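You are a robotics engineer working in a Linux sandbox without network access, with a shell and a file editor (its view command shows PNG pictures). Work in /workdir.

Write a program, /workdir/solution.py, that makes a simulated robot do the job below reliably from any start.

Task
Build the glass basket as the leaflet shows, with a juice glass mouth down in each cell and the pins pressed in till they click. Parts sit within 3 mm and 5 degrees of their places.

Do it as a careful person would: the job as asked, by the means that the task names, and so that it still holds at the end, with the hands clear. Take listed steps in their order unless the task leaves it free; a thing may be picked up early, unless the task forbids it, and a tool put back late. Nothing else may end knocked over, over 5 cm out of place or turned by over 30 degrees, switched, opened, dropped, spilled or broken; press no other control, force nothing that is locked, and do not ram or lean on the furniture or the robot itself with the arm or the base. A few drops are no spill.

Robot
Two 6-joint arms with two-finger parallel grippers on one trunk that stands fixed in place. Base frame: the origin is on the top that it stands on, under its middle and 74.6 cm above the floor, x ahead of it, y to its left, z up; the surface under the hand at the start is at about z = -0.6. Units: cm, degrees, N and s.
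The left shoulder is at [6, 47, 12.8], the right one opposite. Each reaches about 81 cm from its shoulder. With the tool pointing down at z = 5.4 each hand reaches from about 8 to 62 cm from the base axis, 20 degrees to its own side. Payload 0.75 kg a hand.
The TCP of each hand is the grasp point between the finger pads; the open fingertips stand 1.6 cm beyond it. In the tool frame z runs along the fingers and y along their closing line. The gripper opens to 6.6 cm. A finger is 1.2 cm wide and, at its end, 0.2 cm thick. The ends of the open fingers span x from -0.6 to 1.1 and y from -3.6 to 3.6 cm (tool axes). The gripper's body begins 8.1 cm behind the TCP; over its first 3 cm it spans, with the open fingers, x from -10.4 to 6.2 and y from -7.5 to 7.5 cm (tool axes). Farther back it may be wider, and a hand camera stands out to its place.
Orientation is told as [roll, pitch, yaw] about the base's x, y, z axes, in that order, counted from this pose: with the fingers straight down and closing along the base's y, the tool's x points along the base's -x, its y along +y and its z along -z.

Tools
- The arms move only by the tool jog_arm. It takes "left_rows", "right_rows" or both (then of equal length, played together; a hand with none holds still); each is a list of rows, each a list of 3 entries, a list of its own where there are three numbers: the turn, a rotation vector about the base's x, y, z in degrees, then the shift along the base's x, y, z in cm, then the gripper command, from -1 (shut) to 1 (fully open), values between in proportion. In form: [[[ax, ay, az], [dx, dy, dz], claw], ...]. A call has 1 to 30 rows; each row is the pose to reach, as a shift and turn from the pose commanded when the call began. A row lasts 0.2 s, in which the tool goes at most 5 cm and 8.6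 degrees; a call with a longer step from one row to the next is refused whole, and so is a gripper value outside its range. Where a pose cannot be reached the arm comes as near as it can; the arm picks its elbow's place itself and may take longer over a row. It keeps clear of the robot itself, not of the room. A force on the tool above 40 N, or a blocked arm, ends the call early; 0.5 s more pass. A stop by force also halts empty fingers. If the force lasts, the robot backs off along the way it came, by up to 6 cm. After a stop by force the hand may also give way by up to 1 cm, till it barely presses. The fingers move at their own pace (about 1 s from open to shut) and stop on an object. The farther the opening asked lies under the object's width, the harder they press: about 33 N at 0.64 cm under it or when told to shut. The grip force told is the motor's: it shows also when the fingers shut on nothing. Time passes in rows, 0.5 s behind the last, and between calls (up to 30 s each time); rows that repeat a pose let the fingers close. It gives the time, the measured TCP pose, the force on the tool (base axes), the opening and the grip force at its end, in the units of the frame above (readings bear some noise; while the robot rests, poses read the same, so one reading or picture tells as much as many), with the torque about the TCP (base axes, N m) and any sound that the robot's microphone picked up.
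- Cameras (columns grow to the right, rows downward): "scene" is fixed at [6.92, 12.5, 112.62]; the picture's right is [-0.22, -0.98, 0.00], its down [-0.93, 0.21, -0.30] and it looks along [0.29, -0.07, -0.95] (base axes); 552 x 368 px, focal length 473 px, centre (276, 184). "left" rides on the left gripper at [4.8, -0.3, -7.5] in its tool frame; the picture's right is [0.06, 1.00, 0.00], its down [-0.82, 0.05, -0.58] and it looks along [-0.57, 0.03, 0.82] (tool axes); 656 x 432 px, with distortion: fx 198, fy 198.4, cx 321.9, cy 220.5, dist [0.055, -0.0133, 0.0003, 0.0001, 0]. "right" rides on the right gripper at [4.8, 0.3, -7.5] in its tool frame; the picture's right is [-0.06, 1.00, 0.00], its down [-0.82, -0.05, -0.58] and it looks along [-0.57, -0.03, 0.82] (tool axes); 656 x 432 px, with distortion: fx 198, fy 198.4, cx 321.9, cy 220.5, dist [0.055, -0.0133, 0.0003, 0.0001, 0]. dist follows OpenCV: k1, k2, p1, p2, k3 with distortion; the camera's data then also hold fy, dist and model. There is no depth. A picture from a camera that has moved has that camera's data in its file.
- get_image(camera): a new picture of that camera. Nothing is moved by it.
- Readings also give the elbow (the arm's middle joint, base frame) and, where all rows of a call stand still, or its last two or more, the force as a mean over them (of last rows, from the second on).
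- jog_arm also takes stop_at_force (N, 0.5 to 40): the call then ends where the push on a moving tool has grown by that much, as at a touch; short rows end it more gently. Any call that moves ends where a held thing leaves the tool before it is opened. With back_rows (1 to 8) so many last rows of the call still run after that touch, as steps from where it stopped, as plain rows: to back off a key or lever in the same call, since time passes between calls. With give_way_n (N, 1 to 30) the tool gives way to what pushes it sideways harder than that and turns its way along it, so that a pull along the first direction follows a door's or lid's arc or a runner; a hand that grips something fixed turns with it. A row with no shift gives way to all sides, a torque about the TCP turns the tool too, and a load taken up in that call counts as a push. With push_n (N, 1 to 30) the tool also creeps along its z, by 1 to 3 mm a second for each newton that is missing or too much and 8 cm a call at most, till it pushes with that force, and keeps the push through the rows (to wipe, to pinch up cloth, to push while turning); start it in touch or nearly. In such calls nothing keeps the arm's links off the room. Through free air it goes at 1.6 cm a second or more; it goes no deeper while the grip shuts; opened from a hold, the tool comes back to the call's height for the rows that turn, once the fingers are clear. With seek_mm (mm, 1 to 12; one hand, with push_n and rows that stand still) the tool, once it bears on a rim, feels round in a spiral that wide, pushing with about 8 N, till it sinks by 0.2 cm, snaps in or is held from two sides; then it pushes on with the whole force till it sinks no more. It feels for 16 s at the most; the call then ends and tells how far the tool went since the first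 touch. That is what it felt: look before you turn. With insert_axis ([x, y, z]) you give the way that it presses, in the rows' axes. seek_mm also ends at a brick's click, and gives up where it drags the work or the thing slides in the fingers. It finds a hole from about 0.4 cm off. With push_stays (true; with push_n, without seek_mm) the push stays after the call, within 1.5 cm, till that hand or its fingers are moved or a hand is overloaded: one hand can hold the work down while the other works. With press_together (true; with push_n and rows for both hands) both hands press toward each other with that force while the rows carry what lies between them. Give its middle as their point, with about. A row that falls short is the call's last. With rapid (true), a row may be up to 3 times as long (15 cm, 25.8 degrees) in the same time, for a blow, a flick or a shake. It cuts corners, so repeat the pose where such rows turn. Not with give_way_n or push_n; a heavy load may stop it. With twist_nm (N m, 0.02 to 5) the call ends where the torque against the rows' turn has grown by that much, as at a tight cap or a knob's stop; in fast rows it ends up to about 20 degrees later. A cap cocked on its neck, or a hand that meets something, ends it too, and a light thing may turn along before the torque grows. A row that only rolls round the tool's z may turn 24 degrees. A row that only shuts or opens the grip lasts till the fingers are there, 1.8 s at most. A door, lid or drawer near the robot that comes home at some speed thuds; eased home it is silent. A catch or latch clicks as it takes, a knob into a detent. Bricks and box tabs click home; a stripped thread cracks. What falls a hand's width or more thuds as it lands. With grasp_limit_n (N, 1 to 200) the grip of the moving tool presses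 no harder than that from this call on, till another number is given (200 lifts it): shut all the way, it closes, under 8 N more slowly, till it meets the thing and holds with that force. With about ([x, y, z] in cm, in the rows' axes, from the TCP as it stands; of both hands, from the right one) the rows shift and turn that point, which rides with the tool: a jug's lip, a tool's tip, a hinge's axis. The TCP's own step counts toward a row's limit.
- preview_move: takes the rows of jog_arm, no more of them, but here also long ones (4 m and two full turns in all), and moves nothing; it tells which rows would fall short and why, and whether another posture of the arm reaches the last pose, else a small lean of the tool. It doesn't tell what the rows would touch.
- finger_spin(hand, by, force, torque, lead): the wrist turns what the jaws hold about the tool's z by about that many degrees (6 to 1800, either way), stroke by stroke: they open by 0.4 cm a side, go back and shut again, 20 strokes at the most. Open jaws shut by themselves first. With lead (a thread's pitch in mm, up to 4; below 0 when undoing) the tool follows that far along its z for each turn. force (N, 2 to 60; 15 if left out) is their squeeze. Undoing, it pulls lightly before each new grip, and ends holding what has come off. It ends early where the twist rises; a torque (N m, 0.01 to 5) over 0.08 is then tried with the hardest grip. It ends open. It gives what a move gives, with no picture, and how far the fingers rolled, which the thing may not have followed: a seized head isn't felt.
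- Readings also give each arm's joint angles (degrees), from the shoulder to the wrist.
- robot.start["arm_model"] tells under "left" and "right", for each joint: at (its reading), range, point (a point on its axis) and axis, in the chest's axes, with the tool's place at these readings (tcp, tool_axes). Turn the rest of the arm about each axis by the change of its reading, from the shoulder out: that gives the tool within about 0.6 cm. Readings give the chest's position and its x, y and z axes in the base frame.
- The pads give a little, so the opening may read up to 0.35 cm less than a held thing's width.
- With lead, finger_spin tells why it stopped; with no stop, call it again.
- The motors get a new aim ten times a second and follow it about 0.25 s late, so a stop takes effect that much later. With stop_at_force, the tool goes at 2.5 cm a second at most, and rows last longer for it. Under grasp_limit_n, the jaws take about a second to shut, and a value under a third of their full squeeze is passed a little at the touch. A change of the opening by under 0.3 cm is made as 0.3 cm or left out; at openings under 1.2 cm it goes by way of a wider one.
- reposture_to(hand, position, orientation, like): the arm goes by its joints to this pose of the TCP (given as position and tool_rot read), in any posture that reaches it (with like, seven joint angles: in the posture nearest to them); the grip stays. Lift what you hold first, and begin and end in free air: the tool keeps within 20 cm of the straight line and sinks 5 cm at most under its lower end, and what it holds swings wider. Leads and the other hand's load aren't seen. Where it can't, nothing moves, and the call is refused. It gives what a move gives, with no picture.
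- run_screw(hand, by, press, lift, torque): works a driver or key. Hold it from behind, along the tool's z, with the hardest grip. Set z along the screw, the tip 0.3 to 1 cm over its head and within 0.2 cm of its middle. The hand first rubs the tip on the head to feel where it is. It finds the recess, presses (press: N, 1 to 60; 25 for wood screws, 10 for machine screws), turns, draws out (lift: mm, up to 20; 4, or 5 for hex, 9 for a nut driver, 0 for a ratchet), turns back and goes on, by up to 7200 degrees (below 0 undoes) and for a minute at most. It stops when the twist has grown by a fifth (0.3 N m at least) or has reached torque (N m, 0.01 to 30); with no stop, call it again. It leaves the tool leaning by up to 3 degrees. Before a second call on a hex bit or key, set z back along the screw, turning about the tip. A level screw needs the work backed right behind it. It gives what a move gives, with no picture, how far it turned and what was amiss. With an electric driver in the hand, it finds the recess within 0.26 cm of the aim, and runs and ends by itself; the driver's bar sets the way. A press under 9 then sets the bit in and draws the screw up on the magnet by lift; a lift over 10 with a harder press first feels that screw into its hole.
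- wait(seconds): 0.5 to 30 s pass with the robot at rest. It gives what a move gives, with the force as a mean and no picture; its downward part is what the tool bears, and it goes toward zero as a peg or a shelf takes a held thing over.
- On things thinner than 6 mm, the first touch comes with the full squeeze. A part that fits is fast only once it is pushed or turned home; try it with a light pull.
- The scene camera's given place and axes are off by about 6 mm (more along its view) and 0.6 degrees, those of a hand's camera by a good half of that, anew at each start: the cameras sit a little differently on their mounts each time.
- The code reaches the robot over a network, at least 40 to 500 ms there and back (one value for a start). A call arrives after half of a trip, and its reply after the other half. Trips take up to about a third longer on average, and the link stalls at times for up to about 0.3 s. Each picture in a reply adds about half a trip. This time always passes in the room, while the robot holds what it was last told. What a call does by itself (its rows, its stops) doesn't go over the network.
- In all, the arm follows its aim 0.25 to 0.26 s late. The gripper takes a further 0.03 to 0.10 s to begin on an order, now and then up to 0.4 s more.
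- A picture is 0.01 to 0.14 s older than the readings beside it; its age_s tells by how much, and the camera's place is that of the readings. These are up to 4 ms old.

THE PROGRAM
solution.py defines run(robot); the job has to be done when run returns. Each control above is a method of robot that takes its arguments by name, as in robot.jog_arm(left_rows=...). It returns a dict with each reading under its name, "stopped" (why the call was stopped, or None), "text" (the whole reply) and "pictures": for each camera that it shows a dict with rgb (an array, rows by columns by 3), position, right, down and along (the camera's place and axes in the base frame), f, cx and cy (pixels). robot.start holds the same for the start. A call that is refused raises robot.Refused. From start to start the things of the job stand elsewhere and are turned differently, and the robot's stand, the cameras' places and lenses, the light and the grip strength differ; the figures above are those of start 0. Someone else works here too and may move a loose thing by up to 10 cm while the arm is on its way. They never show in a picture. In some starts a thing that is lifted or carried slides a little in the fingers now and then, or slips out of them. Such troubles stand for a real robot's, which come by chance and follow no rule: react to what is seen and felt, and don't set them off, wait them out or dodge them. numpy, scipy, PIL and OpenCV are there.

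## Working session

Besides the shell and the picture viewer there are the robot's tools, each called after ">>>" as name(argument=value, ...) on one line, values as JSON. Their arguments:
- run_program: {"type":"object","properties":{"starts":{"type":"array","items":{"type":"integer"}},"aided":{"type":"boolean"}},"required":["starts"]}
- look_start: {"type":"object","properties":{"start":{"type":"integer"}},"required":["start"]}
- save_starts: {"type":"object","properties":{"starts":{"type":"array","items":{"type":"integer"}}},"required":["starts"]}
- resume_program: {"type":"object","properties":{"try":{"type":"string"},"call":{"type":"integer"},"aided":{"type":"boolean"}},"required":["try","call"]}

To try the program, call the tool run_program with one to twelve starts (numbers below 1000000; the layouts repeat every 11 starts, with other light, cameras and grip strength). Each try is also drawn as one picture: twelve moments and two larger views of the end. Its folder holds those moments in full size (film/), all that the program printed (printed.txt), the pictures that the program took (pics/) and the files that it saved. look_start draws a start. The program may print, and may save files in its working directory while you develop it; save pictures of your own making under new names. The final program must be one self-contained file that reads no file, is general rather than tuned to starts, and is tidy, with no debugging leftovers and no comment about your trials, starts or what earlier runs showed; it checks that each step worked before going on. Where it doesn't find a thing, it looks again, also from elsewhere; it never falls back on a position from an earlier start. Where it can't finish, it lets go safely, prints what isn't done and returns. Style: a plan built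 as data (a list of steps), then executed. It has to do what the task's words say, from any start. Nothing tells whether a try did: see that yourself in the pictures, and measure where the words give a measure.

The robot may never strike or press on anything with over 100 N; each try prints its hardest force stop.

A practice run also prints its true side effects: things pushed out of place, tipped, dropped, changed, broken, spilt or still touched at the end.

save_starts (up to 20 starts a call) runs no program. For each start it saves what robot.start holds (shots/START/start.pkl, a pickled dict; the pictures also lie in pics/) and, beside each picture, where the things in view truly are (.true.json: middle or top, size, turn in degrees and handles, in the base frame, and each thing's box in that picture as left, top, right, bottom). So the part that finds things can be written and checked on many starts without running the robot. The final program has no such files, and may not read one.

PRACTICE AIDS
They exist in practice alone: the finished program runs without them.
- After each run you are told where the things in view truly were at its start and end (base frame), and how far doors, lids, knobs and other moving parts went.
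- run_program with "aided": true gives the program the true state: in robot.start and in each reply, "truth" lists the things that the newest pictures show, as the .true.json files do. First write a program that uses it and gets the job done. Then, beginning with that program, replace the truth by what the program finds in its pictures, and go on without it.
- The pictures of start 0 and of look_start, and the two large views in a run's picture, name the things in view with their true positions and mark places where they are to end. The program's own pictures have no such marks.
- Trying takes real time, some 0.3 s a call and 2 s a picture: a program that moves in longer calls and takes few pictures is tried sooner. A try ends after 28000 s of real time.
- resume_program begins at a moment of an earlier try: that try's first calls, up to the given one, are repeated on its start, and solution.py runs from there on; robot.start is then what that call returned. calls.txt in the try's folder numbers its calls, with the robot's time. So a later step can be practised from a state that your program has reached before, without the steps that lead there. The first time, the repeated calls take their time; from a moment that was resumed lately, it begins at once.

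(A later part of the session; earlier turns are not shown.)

```bash
cd /workdir && cat src/f_arm.py src/g_scene.py
```

```text
# ---------------------------------------------------------------- arms

UPPER_ARM, FOREARM, HAND, ELBOW_BEND = 30.59, 30.0, 20.0, 11.3
LONGEST_REACH, EASY_REACH = 60.2, 58.5
JOINT_PLAY = np.array([0.14, 0.8, 0.42, 0.16, 0.2, 0.15])
JOINT_SAG = np.array([0, 0.5, 0, 0, 0.8, 0])
PLAY_AT_REACH = np.array([0, 0.22, 0, 0, 0, 0])
SAG_AT_REACH = np.array([0, 0.37, 0.25, 0, 0, 0])
JOINT_DOUBT = (1.0, 0.8, 0.8, 1.0, 2.5, 3.5, 0.4, 0.4, 0.4, 0.4)
TOOL_DOUBT = (0.08, 0.08, 0.1, 0.4, 0.4, 0)
WOBBLE = np.array([0.08, 0.08, 0.08, 0.2, 0.2, 0.2])
MOUNT_DOUBT = (0.25, 0.25, 0.7, 0.35, 0.35, 0.35)
FULL_GAP = 6.6
TOUCH = 8.5  # the least upward force that is not just the joints' friction
FINGERTIPS = pose((0.38, 0, 1.6))
JOINT_LOW = {"left": (-170, -18, 29, -155, 15, -170),  # this elbow has a wall behind it
             "right": (-170, -36, 29, -155, 15, -170)}
JOINT_HIGH = np.array([170, 69, 160, 155, 123, 170])
JOINT_EASE = np.array([10, 10, 22, 40, 15, 50])


class Arm:
    """An arm's kinematics, with the errors by which its readings are off."""

    def __init__(self, belief, shoulder, lowest):
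        self.belief, self.shoulder, self.lowest, self.part = belief, shoulder, lowest, belief.claim(len(JOINT_DOUBT))
        belief.loosen(self.part, JOINT_DOUBT)

    def links(self, joints):
        """The frames behind the six joints."""
        waist = pose(self.shoulder, rot(joints[0] * EZ))
        upper = waist @ pose(axes=rot((joints[1] + ELBOW_BEND) * EY))
        elbow = upper @ pose(UPPER_ARM * EZ, rot((joints[2] - ELBOW_BEND) * EY))
        fore = elbow @ pose(FOREARM * EZ, rot(joints[3] * EZ))
        wrist = fore @ pose(axes=rot(joints[4] * EY))
        return waist, upper, elbow, fore, wrist, wrist @ pose(HAND * EZ, rot(joints[5] * EZ))

    def forward(self, joints):
        return self.links(joints)[-1]

    def inverse(self, tool, longest=UPPER_ARM + FOREARM - 0.005):
        wrist = apply(tool, -HAND * EZ) - self.shoulder
        span = np.clip(norm(wrist), 5, longest)
        rise = math.degrees(math.atan2(norm(wrist[:2]), wrist[2]))
        upper, fore = (rise + sign * math.degrees(math.acos((a * a + span * span - b * b) / (2 * a * span)))
                       for sign, a, b in ((-1, UPPER_ARM, FOREARM), (1, FOREARM, UPPER_ARM)))
        rest = (rot(bearing(wrist) * EZ) @ rot(fore * EY)).T @ tool[:3, :3]
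        return np.array([bearing(wrist), upper - ELBOW_BEND, fore - upper + ELBOW_BEND,
                         bearing(rest[:, 2]), lean(rest), bearing(rest[2] * (-1, 1, 0))])

    def strain(self, tool):
        """Nothing for an easy posture, up to 1 for each joint near its limit, and much beyond it."""
        joints = self.inverse(tool)
        spare = np.minimum(joints - self.lowest, JOINT_HIGH - joints) / JOINT_EASE
        return (np.maximum(1 - spare, 0) ** 2 + 100 * np.maximum(-spare, 0)).sum()

    def errors(self, reading, point):
        """How a point on the tool moves with each joint's offset, and with its sag under gravity."""
        links = np.array(self.links(self.inverse(reading)))
        axes, origins = links[range(6), :3, (2, 1, 1, 2, 1, 2)], links[:, :3, 3]
        offsets = np.c_[np.radians(np.cross(axes, point - origins)), axes].T
        loads = np.cross(axes, reading[:3, 3] - origins)[1:5, 2] / (50, 30, HAND, HAND)
        return np.c_[offsets, offsets[:, 1:5] * loads]

    def command(self, joints, sense):
        """The pose to ask for, ahead of these angles by the joints' sag and the play that friction gives them."""
        stretch = (norm((self.links(joints)[4][:3, 3] - self.shoulder)[:2]) - 45) / 15
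        return self.forward(joints + sense * (JOINT_PLAY + max(stretch, -0.5) * PLAY_AT_REACH) - stretch * SAG_AT_REACH)

    def corrected(self, reading):
        return moved(reading, self.errors(reading, reading[:3, 3]) @ self.belief.mean[self.part])

    def take(self, reading):
        self.reading, self.joints, self.slopes = reading, self.inverse(reading), self.errors(reading, reading[:3, 3])

    @property
    def pose(self):
        return moved(self.reading, self.slopes @ self.belief.mean[self.part])

    def sensitivity(self, point):
        result = self.belief.sensitivity(point)
        result[:, self.part] = self.errors(self.reading, point)
        return result


class Trouble(Exception):
    """A step did not go as it should."""


class Hand(Body):
    """A gripper and its camera. Its poses are true ones, not the arm's readings."""

    def __init__(self, robot, belief, views, side):
        start, picture = robot.start, robot.start["pictures"][side]
        self.robot, self.views, self.side = robot, views, side
        self.arm = Arm(belief, np.add(start["chest position"], start["arm_model"][side]["point"][1]), JOINT_LOW[side])
        self.arm.take(self.reading_in(start))
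        self.wobble = Body(belief, self.arm, np.eye(4), WOBBLE)
        super().__init__(belief, self.wobble, np.eye(4), TOOL_DOUBT)
        mount = pose(picture["position"], np.array([picture[key] for key in ("right", "down", "along")]).T)
        self.camera = Body(belief, self, inv(self.arm.reading) @ mount, MOUNT_DOUBT)
        self.gap, self.opening = start[side + "_finger_gap"], FULL_GAP
        self.aimed, self.sense, self.bias = self.arm.joints, np.zeros(6), -JOINT_SAG
        self.load, self.way_out, self.force, self.misses = None, None, np.zeros(3), []
        unsagged = tool_axes(5 * np.round(np.divide(start[side + "_tool_rot"], 5)))
        self.command = pose(apply(self.arm.reading, -HAND * EZ), unsagged) @ pose(HAND * EZ)

    def reading_in(self, reply):
        return pose(reply[self.side + "_position"], tool_axes(reply[self.side + "_tool_rot"]))

    def take(self, reply):
        reading = self.reading_in(reply)
        keep = math.exp(-norm(gap_to(reading, self.arm.reading) / (20, 20, 20, 50, 50, 50)))
        self.belief.loosen(self.wobble.part, WOBBLE * math.sqrt(1 - keep ** 2), keep)
        self.arm.take(reading)
        self.gap, self.force = reply[self.side + "_finger_gap"], reply[self.side + "_ft_force"]
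        self.views.clear()

    def look(self):
        if self.side not in self.views:
            self.views[self.side] = View(self.robot.get_image(camera=self.side)["pictures"][self.side], self)
        return self.views[self.side]

    def joints_for(self, goal):
        reading = goal
        for _ in range(3):
            reading = goal @ inv(self.wobble.local @ self.local) @ inv(self.arm.corrected(reading)) @ reading
        return self.arm.inverse(reading, LONGEST_REACH)

    def solid(self, tool, gap):
        """The gripper at a pose, with the forearm behind it."""
        forearm = self.arm.links(self.arm.inverse(tool))[3]
        return Shape().add(gripper_shape(round(gap, 1)), tool, edges=False).add(FOREARM_SHAPE, forearm, edges=False)

    def send(self, commands):
        """Play the commanded poses as rows."""
        for first in range(0, len(commands), 30):
            batch, claw = commands[first:first + 30], float(2 * self.opening / FULL_GAP - 1)
            ways = np.round([gap_to(command, self.command) for command in batch], 4).tolist()
            try:
                reply = self.robot.jog_arm(**{self.side + "_rows": [[way[3:], way[:3], claw] for way in ways]})
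            except self.robot.Refused as refusal:
                raise Trouble(str(refusal)) from refusal
            self.take(reply)
            hitch = reply["stopped"] or next((key for key in reply if "out of reach" in key or "leant on" in key), None)
            self.command = self.arm.reading if hitch else batch[-1]
            if hitch:
                raise Trouble(hitch)
        return reply

    def play(self, path, free=True):
        """Run through joint angles. In free air, most of what the arm ends off is made up for from then on."""
        commands, last = [self.command], self.arm.joints if free else self.aimed
        for joints in path:
            step, last = joints - last, joints
            self.sense = self.sense + np.minimum(np.abs(step) / 0.15, 1) ** 2 * (np.sign(step) - self.sense)
            start, way = commands[-1], gap_to(self.arm.command(joints + self.bias, self.sense), commands[-1])
            count = math.ceil(max(norm(way[:3]) / 4.9, norm(way[3:]) / 8.4, 1e-3))
            commands += [moved(start, way * (k + 1) / count) for k in range(count)]
        reply = self.send(commands[1:])
        if free and self.force[2] > TOUCH:
            raise Trouble(f"the {self.side} hand has met something")
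        self.aimed, self.bias = last, np.clip(self.bias + 0.7 * free * (last - self.arm.joints), -4, 4)
        return reply

    def swing(self, corners, pace):
        """Go from one set of joint angles to the next, easing in and out."""
        path = []
        for start, end in pairwise([self.arm.joints] + corners):
            way = gap_to(self.arm.forward(end), self.arm.forward(start))
            count = 1 + math.ceil(max(norm(way[:3]) / 2.8, norm(way[3:]) / 5.2) / pace)
            path += [start + (end - start) * (1 - math.cos(math.pi * (k + 1) / count)) / 2 for k in range(count)]
        self.play(path + path[-1:])

    def slide(self, goal, pace=0.8, free=True):
        """Go in a straight line, by pace cm a row."""
        start, way = self.pose, gap_to(goal, self.pose)
        count = math.ceil(max(norm(way[:3]) / pace, norm(way[3:]) / 4, 1))
        path = [self.joints_for(moved(start, way * (k + 1) / count)) for k in range(count)]
        return self.play(path + path[-1:], free)

    def trim(self, goal, within=0.12, point=FINGERTIPS):
        """Bring a point of the tool over its goal; its height matters less."""
        for _ in range(4):
            if norm(gap_to(goal @ point, self.pose @ point) / (1, 1, 2.5, 10, 10, 10)) < within:
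                break
            self.slide(goal)

    def touch_down(self, goal, up):
        """Sink, at last in small steps, till the fingertips bear on something or are a little past the goal."""
        self.trim(raised(goal, 1, up))
        for height in np.linspace(0.6, -0.6, 5):
            self.slide(raised(goal, height, up), 0.3, free=False)
            if self.force[2] > TOUCH:
                break

    def rise(self, height):
        """Go straight up; where the load holds the soft arm back, pull on till it has come free."""
        goal = raised(self.pose, height)
        for extra in (0, 1.5, 2.5, 3.5):
            self.slide(raised(goal, extra), free=False)
            if self.pose[2, 3] > goal[2, 3] + (0.6 if extra else -0.5):
                break
        self.way_out = None

    def grip(self, opening):
        self.opening = np.clip(opening, 0, FULL_GAP)
        self.send([self.command] * 3)


# ---------------------------------------------------------------- the things on the table

Kind = namedtuple("Kind", "name shape height turns grips makeshifts", defaults=((0,), (), ()))
Grip = namedtuple("Grip", "tool width spare cost skew makeshift", defaults=(0, False))
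ROUND, EITHER_WAY = tuple(range(0, 360, 15)), (0, 180)
SEATED = (0.05, 0.05, 0.02, 0.5, 0.5, 0.5)
NUDGED = (0.25, 0.25, 0.01, 0.02, 0.02, 0.8)
ANYWHERE = (5, 5, 0.03, 0.05, 0.05, 15)
STANDING = (0.5, 0.5, 0.25, 0.3, 0.3, 0.01)
UPRIGHT = (0.25, 0.3, 0.12, 0.3, 0.3, 0.01)
SLIPPED = (0.25, 0.03, 0.25, 1.2, 3, 0.7)
CLAMPED = (0.25, 0.03, 0.25, 0.1, 3, 0.4)
OFFERED = (0.6, 0.6, 0.6, 2, 2, 2)


def pinch(point, heading, tilt, beyond=0.0):
    """The tool's pose with a point between the fingers and their tips so far beyond it."""
    return pose(point, aim(heading, tilt)) @ inv(FINGERTIPS) @ pose(beyond * EZ)


def overturned(height):
    return pose(-height * EZ, rot(180 * EX))


def divider_grips(offsets):
    return [Grip(pinch((0, -offset, -2.6 + 0.07 * (offset + abs(skew))), 90, tilt), DIVIDER_THICKNESS, 1.2,
                 (offset / 7) ** 2 + ((tilt - 20) / 35) ** 2 + (skew / 6) ** 2, skew)
            for offset, tilt, skew in product(offsets, (10, 20, 30, 38, 46, 54), range(-12, 13, 3))]


def makeshifts(sites, width, beyond, steepest=45):
    """Grips from either side of a part that lies, across the y of each site. They only serve to hand it over."""
    return [Grip(site @ pinch(0 * EZ, heading, side * (90 + slant), beyond - 0.005 * abs(slant)), width, 2,
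                 2 + (1.8 * slant / steepest) ** 2, makeshift=True)
            for site, heading, side, slant in product(sites, (0, 180), (1, -1), range(-45, steepest + 1, 15))]


GLASS_GRIPS = [Grip(pinch(-1.6 * EZ, 0, tilt, 0.9), 2 * GLASS_BASE + 0.2, 2, ((tilt - 15) / 35) ** 2)
               for tilt in (0, 10, 20, 28, 35, 42)]
FRAME_GRIPS = [Grip(pinch((0, INNER[1] + WALL / 2, -2.6), heading, tilt), WALL, 1.6, ((tilt - 10) / 35) ** 2)
               for heading, tilt in product((0, 180), (-15, 0, 10, 20, 35))]
PIN_GRIPS = [Grip(pinch(-PIN_HEAD / 2 * EZ, 0, tilt, 0.8), 2 * HEAD_RADIUS, 1.5, ((tilt - 25) / 35) ** 2)
             for tilt in (15, 25, 35, 45, 53, 60, 67)]
PRESS_GRIPS = [Grip(pinch(0 * EZ, 0, tilt, -0.008 * tilt), 0, 0, (tilt / 15) ** 2) for tilt in (0, 8, 16, 24)]
TAG_GRIPS = [Grip(pinch(-1.1 * EZ, 0, tilt, 0.8), 2 * TAG_HALF, 1.6, ((tilt - 15) / 35) ** 2)
             for tilt in (5, 15, 25, 35)]
BY_MOUTH = [Grip(overturned(GLASS_HEIGHT) @ pinch(-1.2 * EZ, 0, tilt, 1.2), 2 * GLASS_MOUTH, 2, (tilt / 20) ** 2, makeshift=True)
            for tilt in (-10, 0, 10, 20)]
BY_WAIST = makeshifts([pose(-6 * EZ)], GLASS_BASE + GLASS_MOUTH + 0.15, 0.9)
BY_EDGES = makeshifts([pose((0, y, -DIVIDER_HEIGHT / 2), rot(90 * EX)) for y in (-6, -1.8, 1.8, 6)], DIVIDER_HEIGHT, 0.2)
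BY_SHAFT = makeshifts([pose(-depth * EZ) for depth in (3.8, 5.4)], 2 * SHAFT_RADIUS, 0.55, 90)
BY_FOOT = makeshifts([pose(-4 * EZ)], 2 * TAG_HALF, 0.3)

BASKET = Kind("basket", basket_shape(), BASKET_HEIGHT)
RACK = Kind("rack", rack_shape(), 0)
LEAFLET = Kind("leaflet", leaflet_shape(), 0)
FRAME = Kind("frame", frame_shape(), FRAME_HEIGHT + TAB_LENGTH, EITHER_WAY, FRAME_GRIPS)
LONG_DIVIDER = Kind("long divider", divider_shape("blue", INNER[1] - 0.1, GROOVE[1]), DIVIDER_HEIGHT,
                    EITHER_WAY, divider_grips((0, 1.2, 5.6)), BY_EDGES)
SHORT_DIVIDER = Kind("short divider", Shape().add(divider_shape("yellow", INNER[0] - 0.1, GROOVE[0]), overturned(DIVIDER_HEIGHT)),
                     DIVIDER_HEIGHT, EITHER_WAY, divider_grips((-0.6, 1.2, 4.7, 7.0)), BY_EDGES)
GLASS = Kind("glass", glass_shape(), GLASS_HEIGHT, ROUND, GLASS_GRIPS, BY_MOUTH + BY_WAIST)
PIN = Kind("pin", pin_shape(), PIN_HEIGHT, ROUND, PIN_GRIPS, BY_SHAFT)
TAG = Kind("tag", slab_shape("orange", TAG_HALF, TAG_HEIGHT, TAG_THICKNESS, 0.3), TAG_HEIGHT, (0,), TAG_GRIPS, BY_FOOT)
PLATES = (LONG_DIVIDER.name, SHORT_DIVIDER.name)
HELD_EDGE_ON = (*PLATES, FRAME.name)
LANDMARKS = (BASKET.name, RACK.name, FRAME.name)

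WHEREABOUTS = ((FRAME, 33, 35), (LEAFLET, 52, 36), (BASKET, 32, 2), (RACK, 50, 2))  # where the search for each begins
IN_RACK = ([(kind, pose((k * RACK_PITCH, 0, RACK_FLOOR + DIVIDER_HEIGHT)))
            for k, kind in enumerate((LONG_DIVIDER, LONG_DIVIDER, SHORT_DIVIDER, SHORT_DIVIDER))]
           + [(PIN, pose(PIN_BLOCK + (a * PIN_PITCH / 2, b * PIN_PITCH / 2, PIN_PROUD)))
              for a, b in product((-1, 1), repeat=2)]
           + [(TAG, pose(TAG_STAND + TAG_HEIGHT * EZ))])


def clearance(points, blocks):
    """The least distance from the points to the blocks, if that is under 3 cm; below zero inside one."""
    frames = np.linalg.inv(blocks)
    low, high = (frames[:, :3, 3] + sign * (np.abs(frames[:, :3, :3]).sum(2) + 3) for sign in (-1, 1))
    near = ((high > points.min(0)) & (low < points.max(0))).all(1)
    points = points[((points > low[near].min(0, initial=math.inf)) & (points < high[near].max(0, initial=-math.inf))).all(1)]
    blocks, halves = blocks[near], 1 / norm(blocks[near, :3, :3])
    inside = (points @ blocks[:, :3, :3].reshape(-1, 3).T).reshape(len(points), len(blocks), 3) + blocks[:, :3, 3]
    beyond = (np.abs(inside) - 1) * halves
    return np.maximum(np.maximum(beyond[..., 0], beyond[..., 1]), beyond[..., 2]).min(initial=3)


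class Thing(Body):
    def __init__(self, belief, kind, base, local, spread):
        super().__init__(belief, base, local, spread)
        self.kind, self.built_by, self.home, self.lost, self.makeshift = kind, None, None, None, False

    @property
    def root(self):
        return self.base.root if isinstance(self.base, Thing) else self

    @property
    def foot(self):
        return self.pose @ pose(-self.kind.height * EZ)


class Scene:
    """The hands and all the things found so far."""

    def __init__(self, robot):
        self.belief, self.things, self.done, views = Belief(), [], set(), {}
        self.left, self.right = self.hands = [Hand(robot, self.belief, views, side) for side in ("left", "right")]
        self.table = Body(self.belief, self.belief, pose(-0.6 * EZ), (0, 0, 1, 0.1, 0.1, 0))
        for kind, x, y in WHEREABOUTS:
            self.add(kind, self.table, flat(x, y, kind.height), ANYWHERE)
        for kind, local in IN_RACK:
            self.add(kind, self.the(RACK), local, SEATED)

    def other(self, hand):
        return self.left if hand is self.right else self.right

    def all(self, kind):
        return [thing for thing in self.things if thing.kind is kind]

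    def loose(self, kind):
        return [thing for thing in self.all(kind) if not thing.built_by]

    def the(self, kind):
        return self.all(kind)[0]

    def add(self, kind, base, local, spread):
        self.things.append(Thing(self.belief, kind, base, local, spread))
        return self.things[-1]

    def surroundings(self, hand, *left_out):
        """All that a hand can hit, or that can hide something from it."""
        shape = Shape().add(BENCH_SHAPE, self.table.pose, edges=False)
        if hand:
            other = self.other(hand)
            shape.add(other.solid(other.pose, other.gap), edges=False)
        for thing in self.things:
            if thing not in left_out:
                shape.add(thing.kind.shape, thing.pose, edges=False)
        return shape

    def model(self, hand, thing, frame=None):
        """A thing's shape with what stands in it, amid its surroundings."""
        riders = [part for part in self.things if part.root is thing and part is not thing]
        shape = Shape().add(thing.kind.shape)
        for part in riders:
            shape.add(part.kind.shape, inv(thing.pose) @ part.pose, edges=thing.kind is RACK and part.lost is None)
        return shape.add(self.surroundings(hand, thing, *riders), inv(thing.pose if frame is None else frame), edges=False)

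    def sensitivity(self, hand, thing):
        point = thing.pose[:3, 3]
        result = thing.sensitivity(point) - hand.camera.sensitivity(point)
        if thing.kind.name not in LANDMARKS or thing.base is not self.table:
            result[:, :thing.part.start] = result[:, thing.part.stop:] = 0
        return result

    def sight(self, hand, thing, least=FAIR):
        """Refine a thing's pose from a hand's picture. Tells whether it is there."""
        view, sensitivity = hand.look(), self.sensitivity(hand, thing)
        best = view.locate(self.model(hand, thing), thing.pose, self.belief.doubt(sensitivity))
        if best.score < least or best.count < (80 if thing.kind.name in LANDMARKS else 20):
            return False
        self.belief.learn(sensitivity, best)
        return True

    def seek(self, hand, thing, least):
        """Search a hand's picture for a big thing on the table. Only a sure match counts as its having moved."""
        view, before, shape = hand.look(), thing.pose, self.model(hand, thing)
        doubt = self.belief.doubt(self.sensitivity(hand, thing)) + np.diag(ANYWHERE) ** 2
        guesses = view.search(shape, [moved(before, np.r_[0, 0, 0, yaw * EZ]) for yaw in range(-32, 33, 4)], 12, 10)
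        fits = [(view.fit(self.model(hand, thing, guess), guess, doubt, np.zeros(6), WIDE_REACHES), guess) for guess in guesses]
        score, best, guess = max(((fit.score * (fit.count > min(150, len(shape.points) / 4)), fit, guess) for fit, guess in fits),
                                 key=lambda entry: entry[0])
        if view.fit(shape, before, doubt, np.zeros(6), CLOSE_REACHES).score > score - 0.08 and self.sight(hand, thing, least):
            return True
        if score < SURE:
            return False
        thing.put(thing.base, guess, ANYWHERE)
        self.belief.learn(self.sensitivity(hand, thing), best)
        return True

    def calibrate(self, hand):
        """Find how the camera sits on its mount, from the fingertips in its picture."""
        view, tool, shape = hand.look(), hand.pose, fingertips_shape(hand.gap)
        view.clear[:] = 1
        sensitivity = hand.sensitivity(tool[:3, 3]) - hand.camera.sensitivity(tool[:3, 3])
        best = max((view.fit(shape, tool, self.belief.doubt(sensitivity), np.r_[depth * hand.camera.pose[:3, 2], 0, 0, 0],
                             (16,) + WIDE_REACHES) for depth in (-1.4, -0.7, 0, 0.7, 1.4)), key=lambda fit: fit.score)
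        hand.views.clear()
        if best.score > 0.65:
            self.belief.learn(sensitivity, best)
        return best.score > 0.65
```

```bash
cd /workdir && cat src/h_moves.py src/i_steps.py; cat dev/p.sh dev/l.sh; sh dev/p.sh 020_start24 640 800 | cut -c1-220 | head -120
```

```text
# ---------------------------------------------------------------- getting about

Way = namedtuple("Way", "cost hand part grip tool", defaults=(None,) * 4)
IMPOSSIBLE = 20
LOOKOUTS = {"left": ((12, 17, 22), -97), "right": ((-17, -16, 24), 72)}


def room(hand, tool, gap, around, loaded=False):
    solid = hand.solid(tool, gap)
    if loaded and hand.load:
        solid.add(hand.load.kind.shape, tool @ hand.load.local, edges=False)
    return min(clearance(solid.knots, around.blocks), clearance(around.knots, solid.blocks))


def travel(scene, hand, goal):
    """Take a hand and its load to a pose, rising as far as it takes to pass over things; slowly where it is tight."""
    arm, around = hand.arm, scene.surroundings(hand, hand.load)
    ends = [arm.inverse(hand.pose), arm.inverse(goal)]

    def rooms(start, end):
        """How much room there is, every 2 cm along a leg."""
        way = gap_to(arm.forward(end), arm.forward(start))
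        path = np.linspace(start, end, 2 + int(norm(way[:3]) / 2 + norm(way[3:]) / 12))[1:]
        return np.array([room(hand, arm.forward(joints), hand.gap, around, True) for joints in path])

    def risk(start, end):
        return 0 if start is end else np.sum(1 + arm.strain(arm.forward(end)) + 20 * np.maximum(2 - rooms(start, end), 0) ** 3)

    lifts = [[arm.inverse(raised(tool, height), EASY_REACH) if height else end for height in (0, 4, 8, 13)]
             for tool, end in zip((hand.pose, goal), ends)]
    risks = [[risk(end, lift) for lift in own] for own, end in zip(lifts, ends)]
    first, last = min(product(range(4), repeat=2), key=lambda pair: risks[0][pair[0]] + risks[1][pair[1]]
                      + risk(lifts[0][pair[0]], lifts[1][pair[1]]))
    corners = [own[k] for own, k in zip(lifts, (first, last)) if k] + ends[1:]
    tightest = min(rooms(*leg).min() for leg in pairwise(ends[:1] + corners))
    hand.swing([hand.joints_for(arm.forward(joints)) for joints in corners], 1 if tightest > 0.8 else 0.3)


def look_at(scene, hand, point, distance, tilt, turned=0):
    """Take a hand to where it sees a point free of its fingers, about as asked."""
    heading = 0.75 * bearing(point - hand.arm.shoulder) + turned
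    around = scene.surroundings(hand, hand.load)
    sight_line = pose(apply(hand.camera.local, 0 * EZ) + distance * unit((-0.1, 0, 1)))

    def option(turn, lift):
        tool = pose(point, aim(heading + turn, tilt + lift)) @ inv(sight_line)
        crowding = max(0, 3 - room(hand, tool, hand.gap, around, True))
        return (turn / 60) ** 2 + (lift / 20) ** 2 + hand.arm.strain(tool) + 5 * crowding, tool

    options = [option(*pair) for pair in product(range(-60, 61, 15), range(-24, 33, 8))]
    take_up(scene, hand, min(options, key=lambda entry: entry[0])[1])


def take_up(scene, hand, goal):
    """Go to about a pose, to look from there."""
    if norm(gap_to(goal, hand.pose) / (2.5, 2.5, 2.5, 8, 8, 8)) > 1:
        travel(scene, hand, goal)
    if hand.load is None and hand.opening < FULL_GAP:
        hand.grip(FULL_GAP)


def stand_by(scene, hand):
    """Park a hand on its own side, where it sees the basket across a corner."""
    offset, heading = LOOKOUTS[hand.side]
    place = np.clip(scene.the(BASKET).pose[:3, 3] + offset, (13, -25, 0), (47, 32, 40))
    take_up(scene, hand, pose(place, aim(heading, 37)))


def best_turn(hand, kind, frame, grip, gap, rise, around):
    """The cost and the tool's pose for the easiest of a part's like-looking turns."""
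    options = []
    for yaw in kind.turns:
        tool = frame @ flat(0, 0, 0, yaw) @ grip
        options.append((sum(hand.arm.strain(raised(tool, height)) for height in (0, rise)) / 2, tool))
    best = (math.inf, None)
    for cost, tool in sorted(options, key=lambda entry: entry[0]):
        if cost < min(best[0], 12):
            cost += (hand.arm.inverse(tool)[5] / 200) ** 2 + 15 * max(0, 0.6 - room(hand, tool, gap, around)) ** 2
            best = min(best, (cost, tool), key=lambda entry: entry[0])
    return best


def skewed(grip):
    """The tool's pose for picking: it may lean across a plate, which comes in line as it lifts."""
    return moved(grip.tool, np.r_[0, 0, 0, grip.skew * EY], apply(grip.tool, 0.9 * EZ))


def placings(scene, hand, part, grips, frame, rise):
    """The grips, each with what it costs to bring the part down to a pose by it."""
    around = scene.surroundings(None, part)
    unwatched = 4 * (part.kind is LONG_DIVIDER and hand is scene.right)  # the left lookout sees it edge on
    return [grip._replace(cost=grip.cost + unwatched + best_turn(hand, part.kind, frame, grip.tool, grip.width + 0.7, rise, around)[0])
            for grip in grips]


def picking(hand, part, grips, frame, around):
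    """The easiest way for a hand to take a part at a pose, rather not one that has just failed."""
    best = Way(IMPOSSIBLE)
    for grip in sorted(grips, key=lambda grip: grip.cost):
        if grip.cost < best.cost:
            cost, tool = best_turn(hand, part.kind, frame, skewed(grip), min(FULL_GAP, grip.width + grip.spare), 3.4, around)
            cost += grip.cost + 4 * bool(part.built_by)
            if cost < best.cost:
                cost += sum(2 * (norm(gap_to(tool, miss) / (2, 2, 2, 25, 25, 25)) < 1) for miss in hand.misses)
                best = min(best, Way(cost, hand, part, grip, inv(frame) @ tool), key=lambda way: way.cost)
    return best


def choose(scene, parts, grips, frame, rise):
    """The easiest way to bring one of the parts to a pose: which part, by which hand and grip.

    A part that has fallen comes first. One that is built in already comes last; it serves where no hand
    reaches both the rack and the pose.
    """
    ways = []
    for hand in scene.hands:
        direct = placings(scene, hand, parts[0], grips, frame, rise)
        ways += [picking(hand, part, direct + list(part.kind.makeshifts) * (lean(part.pose) > 30), part.pose,
                         scene.surroundings(None, part)) for part in parts]
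    ways = [way for way in ways if way.hand]
    if not ways:
        raise Trouble(f"no hand can bring a {parts[0].kind.name} to its place")
    return min(ways, key=lambda way: way.cost - 8 * (lean(way.part.pose) > 8))


# ---------------------------------------------------------------- finding things

DETOURS = ((0, 0, 0), (0, 0, 35), (6, 6, -30), (-6, -6, 0), (6, -6, 20), (-6, 6, -20))
OVERVIEWS = {"frame": (0 * EZ, 5), "leaflet": (-8 * EY, 25), "basket": (0 * EZ, 20), "rack": ((4, -6, 3), 35)}
GLASS_COUNT = 9


def find(scene, hand, thing, vital=True):
    """Look for a big thing round where it is expected, from several sides if need be."""
    focus, tilt = OVERVIEWS[thing.kind.name]
    for x, y, turn in DETOURS:
        look_at(scene, hand, apply(thing.pose, focus) + (x, y, 0), 32, tilt, turn)
        thing.loosen(NUDGED)
        if scene.seek(hand, thing, 0.5):
            return
    if vital:
        raise Trouble(f"the {thing.kind.name} is not to be seen")


def survey(scene, _step):
    """Find the big things. Seeing them from several postures also shows how each arm's readings are off."""
    left, right = scene.hands
    basket, rack = scene.the(BASKET), scene.the(RACK)
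    unchecked = [hand for hand in scene.hands if not scene.calibrate(hand)]
    for kind, *_ in WHEREABOUTS:
        find(scene, left, scene.the(kind))
    for hand in scene.hands:
        stand_by(scene, hand)
        if hand in unchecked:
            scene.calibrate(hand)
        if not scene.sight(hand, basket, SURE):
            find(scene, hand, basket)
    look_at(scene, right, apply(rack.pose, (4, -10, 3)), 30, 35, -15)
    if not scene.sight(right, rack, SURE):
        find(scene, right, rack)


def refresh(scene, thing, hand, watcher=None):
    """Bring a big thing up to date. Whether it has been moved shows best to a hand that watches from afar."""
    root = thing.root
    root.loosen(NUDGED)
    if watcher and not (scene.sight(watcher, root, SURE) or scene.seek(watcher, root, FAIR)):
        raise Trouble(f"the {root.kind.name} is not where it was")
    scene.sight(hand, root)


def inspect(scene, part, hand, *watchers):
    """Look at a part at a hand's fingertips. That hand sees it best, unless it sees it edge on."""
    eyes = (hand,) if part.kind is GLASS or part.makeshift else watchers if part.kind.name in HELD_EDGE_ON else (hand, *watchers)
    return any([scene.sight(eye, part) for eye in eyes])


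def confirm(scene, part, hand):
    """Measure a part that a hand has just left; from elsewhere, if it does not show from here."""
    if inspect(scene, part, hand, scene.other(hand)):
        return
    for turn in (0, 40, -40):
        look_at(scene, hand, part.pose[:3, 3], 20, 25, turn)
        refresh(scene, part, hand)
        if scene.sight(hand, part):
            return
    raise Trouble(f"the {part.kind.name} is not where it was put")


def tinted(view, frame):
    """Whether a picture has the tint of glass all through a glass at that pose."""
    pixels = view.pixels(apply(frame, np.vstack([1.5 * spokes(8) - depth * EZ for depth in (1, 4.5, 8)])))
    return np.mean((sample(view.map("tint"), pixels) > 0.18) | (sample(view.clear, pixels) < 1)) > 0.7


def stances(scene, place):
    """The poses of a glass that stands there, mouth down and mouth up."""
    level = scene.table.pose @ pose((*place[:2], TRAY_FLOOR + GLASS_HEIGHT))
    return level, level @ overturned(GLASS_HEIGHT)


def check_glass(scene, hand, glass):
    """Measure a loose glass anew, either way up, and forget it if it is plainly gone. Tells whether it was seen."""
    view = hand.look()
    fits = [view.locate(scene.model(hand, glass, frame), frame, np.diag(STANDING) ** 2)
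            for frame in stances(scene, glass.pose[:3, 3])]
    best = max(fits, key=lambda fit: fit.score)
    if min(fit.count for fit in fits) < 40:
        return False
    if best.score < 0.5 or not tinted(view, best.pose):
        scene.things.remove(glass)
        return False
    glass.put(scene.table, best.pose, UPRIGHT)
    return True


def spot_glasses(scene, hand, middle):
    """Add the glasses that stand round a point, either way up, and are not known yet."""
    view = hand.look()
    fits = [view.fit(GLASS.shape, guess, np.diag(STANDING) ** 2, np.zeros(6), CLOSE_REACHES)
            for stance in stances(scene, middle) for guess in view.search(GLASS.shape, [stance], 18, 20)]
    for fit in sorted(fits, key=lambda fit: -fit.score):
        free = all(norm((fit.pose - glass.pose)[:2, 3]) > 4.4 for glass in scene.all(GLASS))
        outside = (np.abs(inv(scene.the(BASKET).pose) @ fit.pose)[:2, 3] > POST[:2]).any()
        seen = fit.score > SURE and fit.count > 45 and tinted(view, fit.pose)
        if free and outside and seen and len(scene.all(GLASS)) < GLASS_COUNT:
            scene.add(GLASS, scene.table, inv(scene.table.pose) @ fit.pose, UPRIGHT)


def find_glasses(scene):
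    """Account for all the glasses that are not in the basket."""
    hand = scene.right
    unseen = [glass for glass in scene.all(GLASS) if glass.base is scene.table and abs(glass.pose[2, 2]) > 0.99]
    beside = apply(scene.the(BASKET).pose, (-3, -29, 0))
    middle = np.mean([glass.pose[:3, 3] for glass in unseen] + [beside], 0) * (1, 1, 0) + (-4, 0, 6)
    for x, y, turn in DETOURS:
        look_at(scene, hand, middle + (x, y, 0), 31, 0, turn - 10)
        unseen = [glass for glass in unseen if not check_glass(scene, hand, glass) and glass in scene.things]
        if len(scene.all(GLASS)) < GLASS_COUNT:
            spot_glasses(scene, hand, middle + (x + 4, y, 0))
        if len(scene.all(GLASS)) == GLASS_COUNT and not unseen:
            break
    if not scene.loose(GLASS):  # none stands, so the next one has to be lying
        fallen = scene.add(GLASS, scene.table, pose(middle), UPRIGHT)
        fallen.lost = middle
        hunt(scene, fallen)
sh dev/l.sh $1 $2 $3 'frame|travel|grip' | sed 's/[][]//g' | awk '{ if ($2=="slide") {printf "%s %s at %.2f %.2f z %.2f (cmd %s) rot %s %s F %s %s %s\n",$1,$3,$8,$9,$6+$10,$6,$11,$12,$15,$16,$17} else print }' | cut -c1-100
awk -v a=$2 -v b=$3 '$1>=a && $1<=b' runs/$1/log.txt | grep -v -E "${4:-^$}" | sed 's/sight //; s/right/R/; s/left/L/; s/ True//; s/ divider//; s/ x[0-9]* / /' | cut -c1-135
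641 R at 0.09 -0.00 z 19.57 (cmd 19.6) rot -.04 -.22 F -.3 -.3 -3.8
644 R pic644 pin 0.67 n47 .03 .03 .07 -.01 .28 -0 at 25.8 11.8 15.2
644 L pic643 pin 0.69 n49 .01 .05 -.05 -.25 .06 0 at 25.8 11.9 15.1
644 ++ placed pin .03 .09 .02 -.33 .28 -0
644 -- riding pin 0.03 .04 .08 .02 -.19 .41 15
644 == choose pin 4.0 R tip 0 0 0 tilt 0 skew 0 from 42 -15.9 15.3
647 R pic647 pin 0.60 n32 -.12 -.06 .05 -.13 .24 -0 at 41.9 -16 15.4
647 L pic646 pin 0.79 n52 .03 .02 -.15 -.1 .67 -0 at 42 -15.9 15.2
649 R at 0.11 0.02 z 17.81 (cmd 17.6) rot .48 -.3 F 1.1 1.3 3.4
650 R at -0.08 0.10 z 17.49 (cmd 17.6) rot -.22 .21 F -1.3 -1.7 .6
651 R at 0.07 -0.10 z 17.60 (cmd 17.6) rot -.04 -.04 F 4.6 4.4 -1.1
652 R at -0.01 0.06 z 17.67 (cmd 17.6) rot .1 -.07 F 7.1 5.3 1.3
653 R at -0.01 0.06 z 16.96 (cmd 16.8) rot .27 -.32 F 8.7 7.2 3.2
654 R at -0.01 0.08 z 16.60 (cmd 16.3) rot .57 -.59 F 5.2 4.7 6.9
655 R at -0.01 0.14 z 16.35 (cmd 15.8) rot .85 -.65 F 1.5 1.5 8
656 R at 0.01 0.16 z 16.20 (cmd 15.3) rot 1.01 -.9 F -2.2 -1.8 11.5
657 R at 0.01 0.23 z 16.12 (cmd 14.8) rot 1.51 -1.29 F 2.4 1.9 17.8
658 R at 0.11 0.29 z 16.12 (cmd 14.3) rot 1.82 -1.57 F -2 -1.6 20
659 R at 0.12 0.28 z 16.10 (cmd 13.8) rot 1.97 -1.95 F -.8 .1 24.6
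660 R at 0.11 0.27 z 16.03 (cmd 13.5) rot 2.3 -2.09 F -.1 -1.2 25.6
661 R at 0.06 0.14 z 14.76 (cmd 13.3) rot 1.39 -1.26 F -2 -2.8 18.1
662 R at 0.08 0.15 z 14.63 (cmd 12.8) rot 1.64 -1.45 F -1.1 -2.7 20.6
663 R at 0.07 0.14 z 14.64 (cmd 12.3) rot 2.01 -1.82 F -3.6 -4 25.5
664 R at 0.07 0.15 z 14.58 (cmd 12) rot 2.11 -1.98 F -3.7 -2.9 27.5
665 !! {'heard': 'snap'}
665 R at -0.00 0.22 z 13.77 (cmd 11.8) rot 1.71 -1.39 F -8.2 -6.4 20.9
666 R at -0.03 0.00 z 18.80 (cmd 18.8) rot .15 0 F .4 .9 -3.8
669 R pic669 pin 0.66 n31 -.04 -.02 .5 0 .16 -0 at 41.8 -16 12.4
669 L pic668 pin 0.81 n34 .09 .06 -.4 -.21 -.06 0 at 41.9 -15.9 12
669 ++ placed pin .04 .04 .09 -.22 .06 0
669 == choose pin 4.0 R tip 0 0 0 tilt 0 skew 0 from 21.1 -11.9 15.4
672 R pic672 pin 0.60 n33 -.11 -.06 .26 -.19 .15 -0 at 21 -11.9 15.6
672 L pic671 pin False 1.00 n7 0 -0 -0 .25 .28 -0 at 21 -11.9 15.6
674 R at -0.02 -0.03 z 17.98 (cmd 18) rot .19 -.27 F .8 .6 3.4
675 R at -0.00 -0.00 z 17.19 (cmd 17.2) rot -.18 -.1 F .8 1.8 3.1
676 R at 0.05 0.13 z 16.95 (cmd 16.7) rot .09 -.23 F -.2 1.4 8
677 R at 0.05 0.05 z 16.52 (cmd 16.2) rot .18 -.28 F .4 1.1 8.7
678 R at 0.08 0.16 z 16.27 (cmd 15.7) rot .67 -.42 F 1.4 3.6 14
679 R at 0.05 0.27 z 16.15 (cmd 15.2) rot 1.34 -.42 F 1.2 1.6 17.9
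680 R at 0.11 0.21 z 15.81 (cmd 14.7) rot 1.65 -.47 F -.5 -1.3 19
681 R at 0.14 0.15 z 15.21 (cmd 14.2) rot 1.56 -.43 F 1.1 .3 17.9
682 R at 0.18 0.18 z 14.90 (cmd 13.7) rot 1.55 -.44 F -.2 -2.5 19.9
683 R at 0.16 0.16 z 14.72 (cmd 13.2) rot 1.73 -.53 F -1.1 -3.6 29.4
684 R at 0.17 0.17 z 14.77 (cmd 13) rot 1.81 -.58 F -2.2 -5.5 29.9
685 R at 0.17 0.17 z 14.72 (cmd 12.7) rot 2.09 -.71 F -3.8 -8.1 31.9
686 !! {'heard': 'snap'}
686 R at 0.02 0.04 z 19.74 (cmd 19.7) rot -.29 .11 F .4 .5 -3.3
689 R pic689 pin 0.65 n31 -.02 -.04 .52 -.12 .15 -0 at 21.1 -11.9 12.5
689 L pic688 pin False 0.77 n18 .04 .08 -.31 -.12 .05 0 at 21.1 -11.9 12.5
689 ++ placed pin -.01 -.05 .52 -.15 .12 0
689 ?? TROUBLE the pin has not clicked home
689 >> Trouble with 'press home the front R pin': the pin has not clicked home
693 == choose pin 4.0 R tip 0 0 0 tilt 0 skew 0 from 21 -11.9 12.5
696 R pic696 pin 0.61 n31 -.01 -.06 .13 -.32 .22 -0 at 21 -11.9 12.6
696 L pic695 pin False 0.76 n18 .07 .12 -.42 -.39 .27 -0 at 21 -11.9 12.6
698 R at 0.09 0.00 z 15.00 (cmd 15) rot .1 .16 F .7 1.3 3
699 R at 0.02 -0.04 z 14.18 (cmd 14.2) rot .09 .15 F 1.5 .1 3.1
700 R at 0.04 -0.01 z 13.87 (cmd 13.7) rot .09 .14 F .5 .8 11
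701 R at 0.05 -0.02 z 13.88 (cmd 13.2) rot .63 -.13 F .3 -.7 16.9
702 R at 0.06 0.01 z 13.88 (cmd 12.7) rot 1.35 -.49 F -1.6 -4.8 25.6
703 R at 0.06 0.01 z 13.84 (cmd 12.4) rot 1.61 -.62 F -2 -6.2 26.8
704 R at 0.07 0.02 z 13.86 (cmd 12.2) rot 1.83 -.85 F -3.2 -6.4 30.6
705 R at 0.07 0.03 z 13.81 (cmd 11.9) rot 2.01 -.94 F -1.7 -7.9 35.6
706 R at 0.00 -0.02 z 18.81 (cmd 18.8) rot .07 -.06 F .3 -.2 -4.6
709 R pic709 pin 0.62 n31 -.02 -.06 .5 -.19 .12 -0 at 21.1 -11.9 12.4
709 L pic708 pin False 0.76 n18 .04 .08 -.3 -.1 .07 -0 at 21.1 -11.9 12.4
709 ++ placed pin -.01 -.06 .5 -.21 .08 0
709 ?? TROUBLE the pin has not clicked home
709 >> Trouble with 'press home the front R pin': the pin has not clicked home
713 == choose pin 4.0 R tip 0 0 0 tilt 0 skew 0 from 21 -11.9 12.4
716 R pic716 pin 0.62 n31 -.03 -.06 .22 -.15 .08 0 at 21 -11.9 12.7
716 L pic715 pin False 0.79 n18 .08 .15 -.5 -.5 .27 0 at 21 -11.9 12.7
718 R at 0.07 -0.06 z 14.95 (cmd 15) rot .03 -.01 F .4 1.4 2.2
719 R at 0.09 -0.02 z 14.25 (cmd 14.2) rot .02 -.02 F -.2 1.6 2.7
720 R at 0.12 0.02 z 13.77 (cmd 13.7) rot .01 -.02 F .3 .5 4.1
721 R at 0.11 0.02 z 13.78 (cmd 13.2) rot .51 -.16 F .4 -.2 15.1
722 R at 0.11 0.01 z 13.79 (cmd 12.7) rot .78 -.29 F -1.6 -4.4 22.4
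723 R at 0.11 0.01 z 13.84 (cmd 12.5) rot 1.18 -.38 F -2.6 -7 26
724 R at 0.11 0.01 z 13.79 (cmd 12.2) rot 1.36 -.47 F -4.1 -9.2 30.9
725 R at 0.12 0.01 z 13.85 (cmd 12) rot 1.63 -.61 F -3.1 -8.6 37.3
726 R at 0.00 0.09 z 18.91 (cmd 18.8) rot .3 .16 F -.4 .3 -4
729 R pic729 pin 0.65 n31 -.01 -.05 .52 -.13 .16 -0 at 21.1 -11.9 12.4
729 L pic728 pin False 0.80 n18 .05 .09 -.34 -.15 .04 0 at 21.1 -11.9 12.4
729 ++ placed pin -.01 -.05 .52 -.16 .13 0
729 ?? TROUBLE the pin has not clicked home
729 >> Trouble with 'press home the front R pin': the pin has not clicked home
733 == choose pin 4.0 R tip 0 0 0 tilt 0 skew 0 from 21 -11.9 12.4
736 R pic736 pin 0.63 n31 -.03 -.06 .17 -.17 .12 -0 at 21 -11.9 12.6
736 L pic735 pin False 0.76 n18 .08 .15 -.48 -.47 .28 0 at 21 -11.9 12.6
738 R at 0.03 0.05 z 15.01 (cmd 15) rot .09 .08 F -.2 1.4 3.5
739 R at 0.03 0.01 z 14.23 (cmd 14.2) rot .14 .15 F 1.4 1.5 3
740 R at 0.01 -0.00 z 13.82 (cmd 13.7) rot .13 .15 F .9 1.3 8.3
741 R at 0.00 -0.01 z 13.83 (cmd 13.2) rot .58 -.08 F -.9 -1.6 17.7
742 R at 0.00 -0.02 z 13.84 (cmd 12.7) rot 1.07 -.21 F -2.7 -5.1 24.2
743 R at 0.00 -0.02 z 13.89 (cmd 12.5) rot 1.34 -.35 F -3.1 -7.1 27.9
744 R at 0.01 -0.01 z 13.85 (cmd 12.2) rot 1.56 -.35 F -2.9 -7.3 32.1
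745 R at -0.04 0.02 z 18.95 (cmd 18.9) rot .33 .03 F -.3 .8 -3.5
748 R pic748 pin 0.63 n31 -.02 -.06 .58 -.21 .14 0 at 21 -11.9 12.5
748 L pic747 pin False 0.76 n19 .06 .11 -.39 -.13 .07 0 at 21 -11.9 12.5
748 ++ placed pin -.01 -.07 .57 -.24 .1 0
748 ?? TROUBLE the pin has not clicked home
748 >> Trouble with 'press home the front R pin': the pin has not clicked home
752 == choose pin 4.0 R tip 0 0 0 tilt 0 skew 0 from 21 -11.9 12.5
755 R pic755 pin 0.62 n31 -.01 -.04 .14 -.31 .15 0 at 21 -11.9 12.6
755 L pic754 pin False 0.73 n18 .08 .15 -.49 -.47 .26 0 at 21 -11.9 12.6
757 R at 0.08 -0.03 z 15.05 (cmd 15) rot -.06 .03 F .7 1.7 2.8
758 R at -0.01 -0.01 z 14.18 (cmd 14.2) rot -.06 .01 F -.1 1.2 2.5
759 R at -0.01 -0.01 z 13.84 (cmd 13.7) rot .03 -.04 F .4 -.2 11.4
760 R at -0.01 -0.02 z 13.85 (cmd 13.2) rot .43 -.13 F -.3 -2.1 16.7
761 R at -0.01 -0.03 z 13.85 (cmd 12.7) rot .98 -.17 F -2.7 -6.1 22
762 R at -0.01 -0.04 z 13.91 (cmd 12.5) rot 1.34 -.35 F -3.3 -7.3 27.2
763 R at -0.00 -0.03 z 13.86 (cmd 12.2) rot 1.43 -.4 F -4.4 -9.4 30.8
764 !! stopped in row 9 (R hand): the force on the tool passed its limit at 42 N (the readings are f
764 ?? TROUBLE stopped in row 9 (R hand): the force on the tool passed its limit at 42 N (the readin
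764 >> Trouble with 'press home the front R pin': stopped in row 9 (right hand): the force on the to
766 R at 0.19 0.45 z 18.66 (cmd 18.5) rot .84 -.33 F -.7 -.3 -4.1
768 >> Not done: press home the front R pin; press home the rear L pin; press home the front left pi
768 cal -1.53 .73 -.53 2.97 -1.48 -2.15 .04 .08 -.04 -.32 -1.37 .11 .29 2.36 .72 -.29 -.07 .2 .12 .0
```

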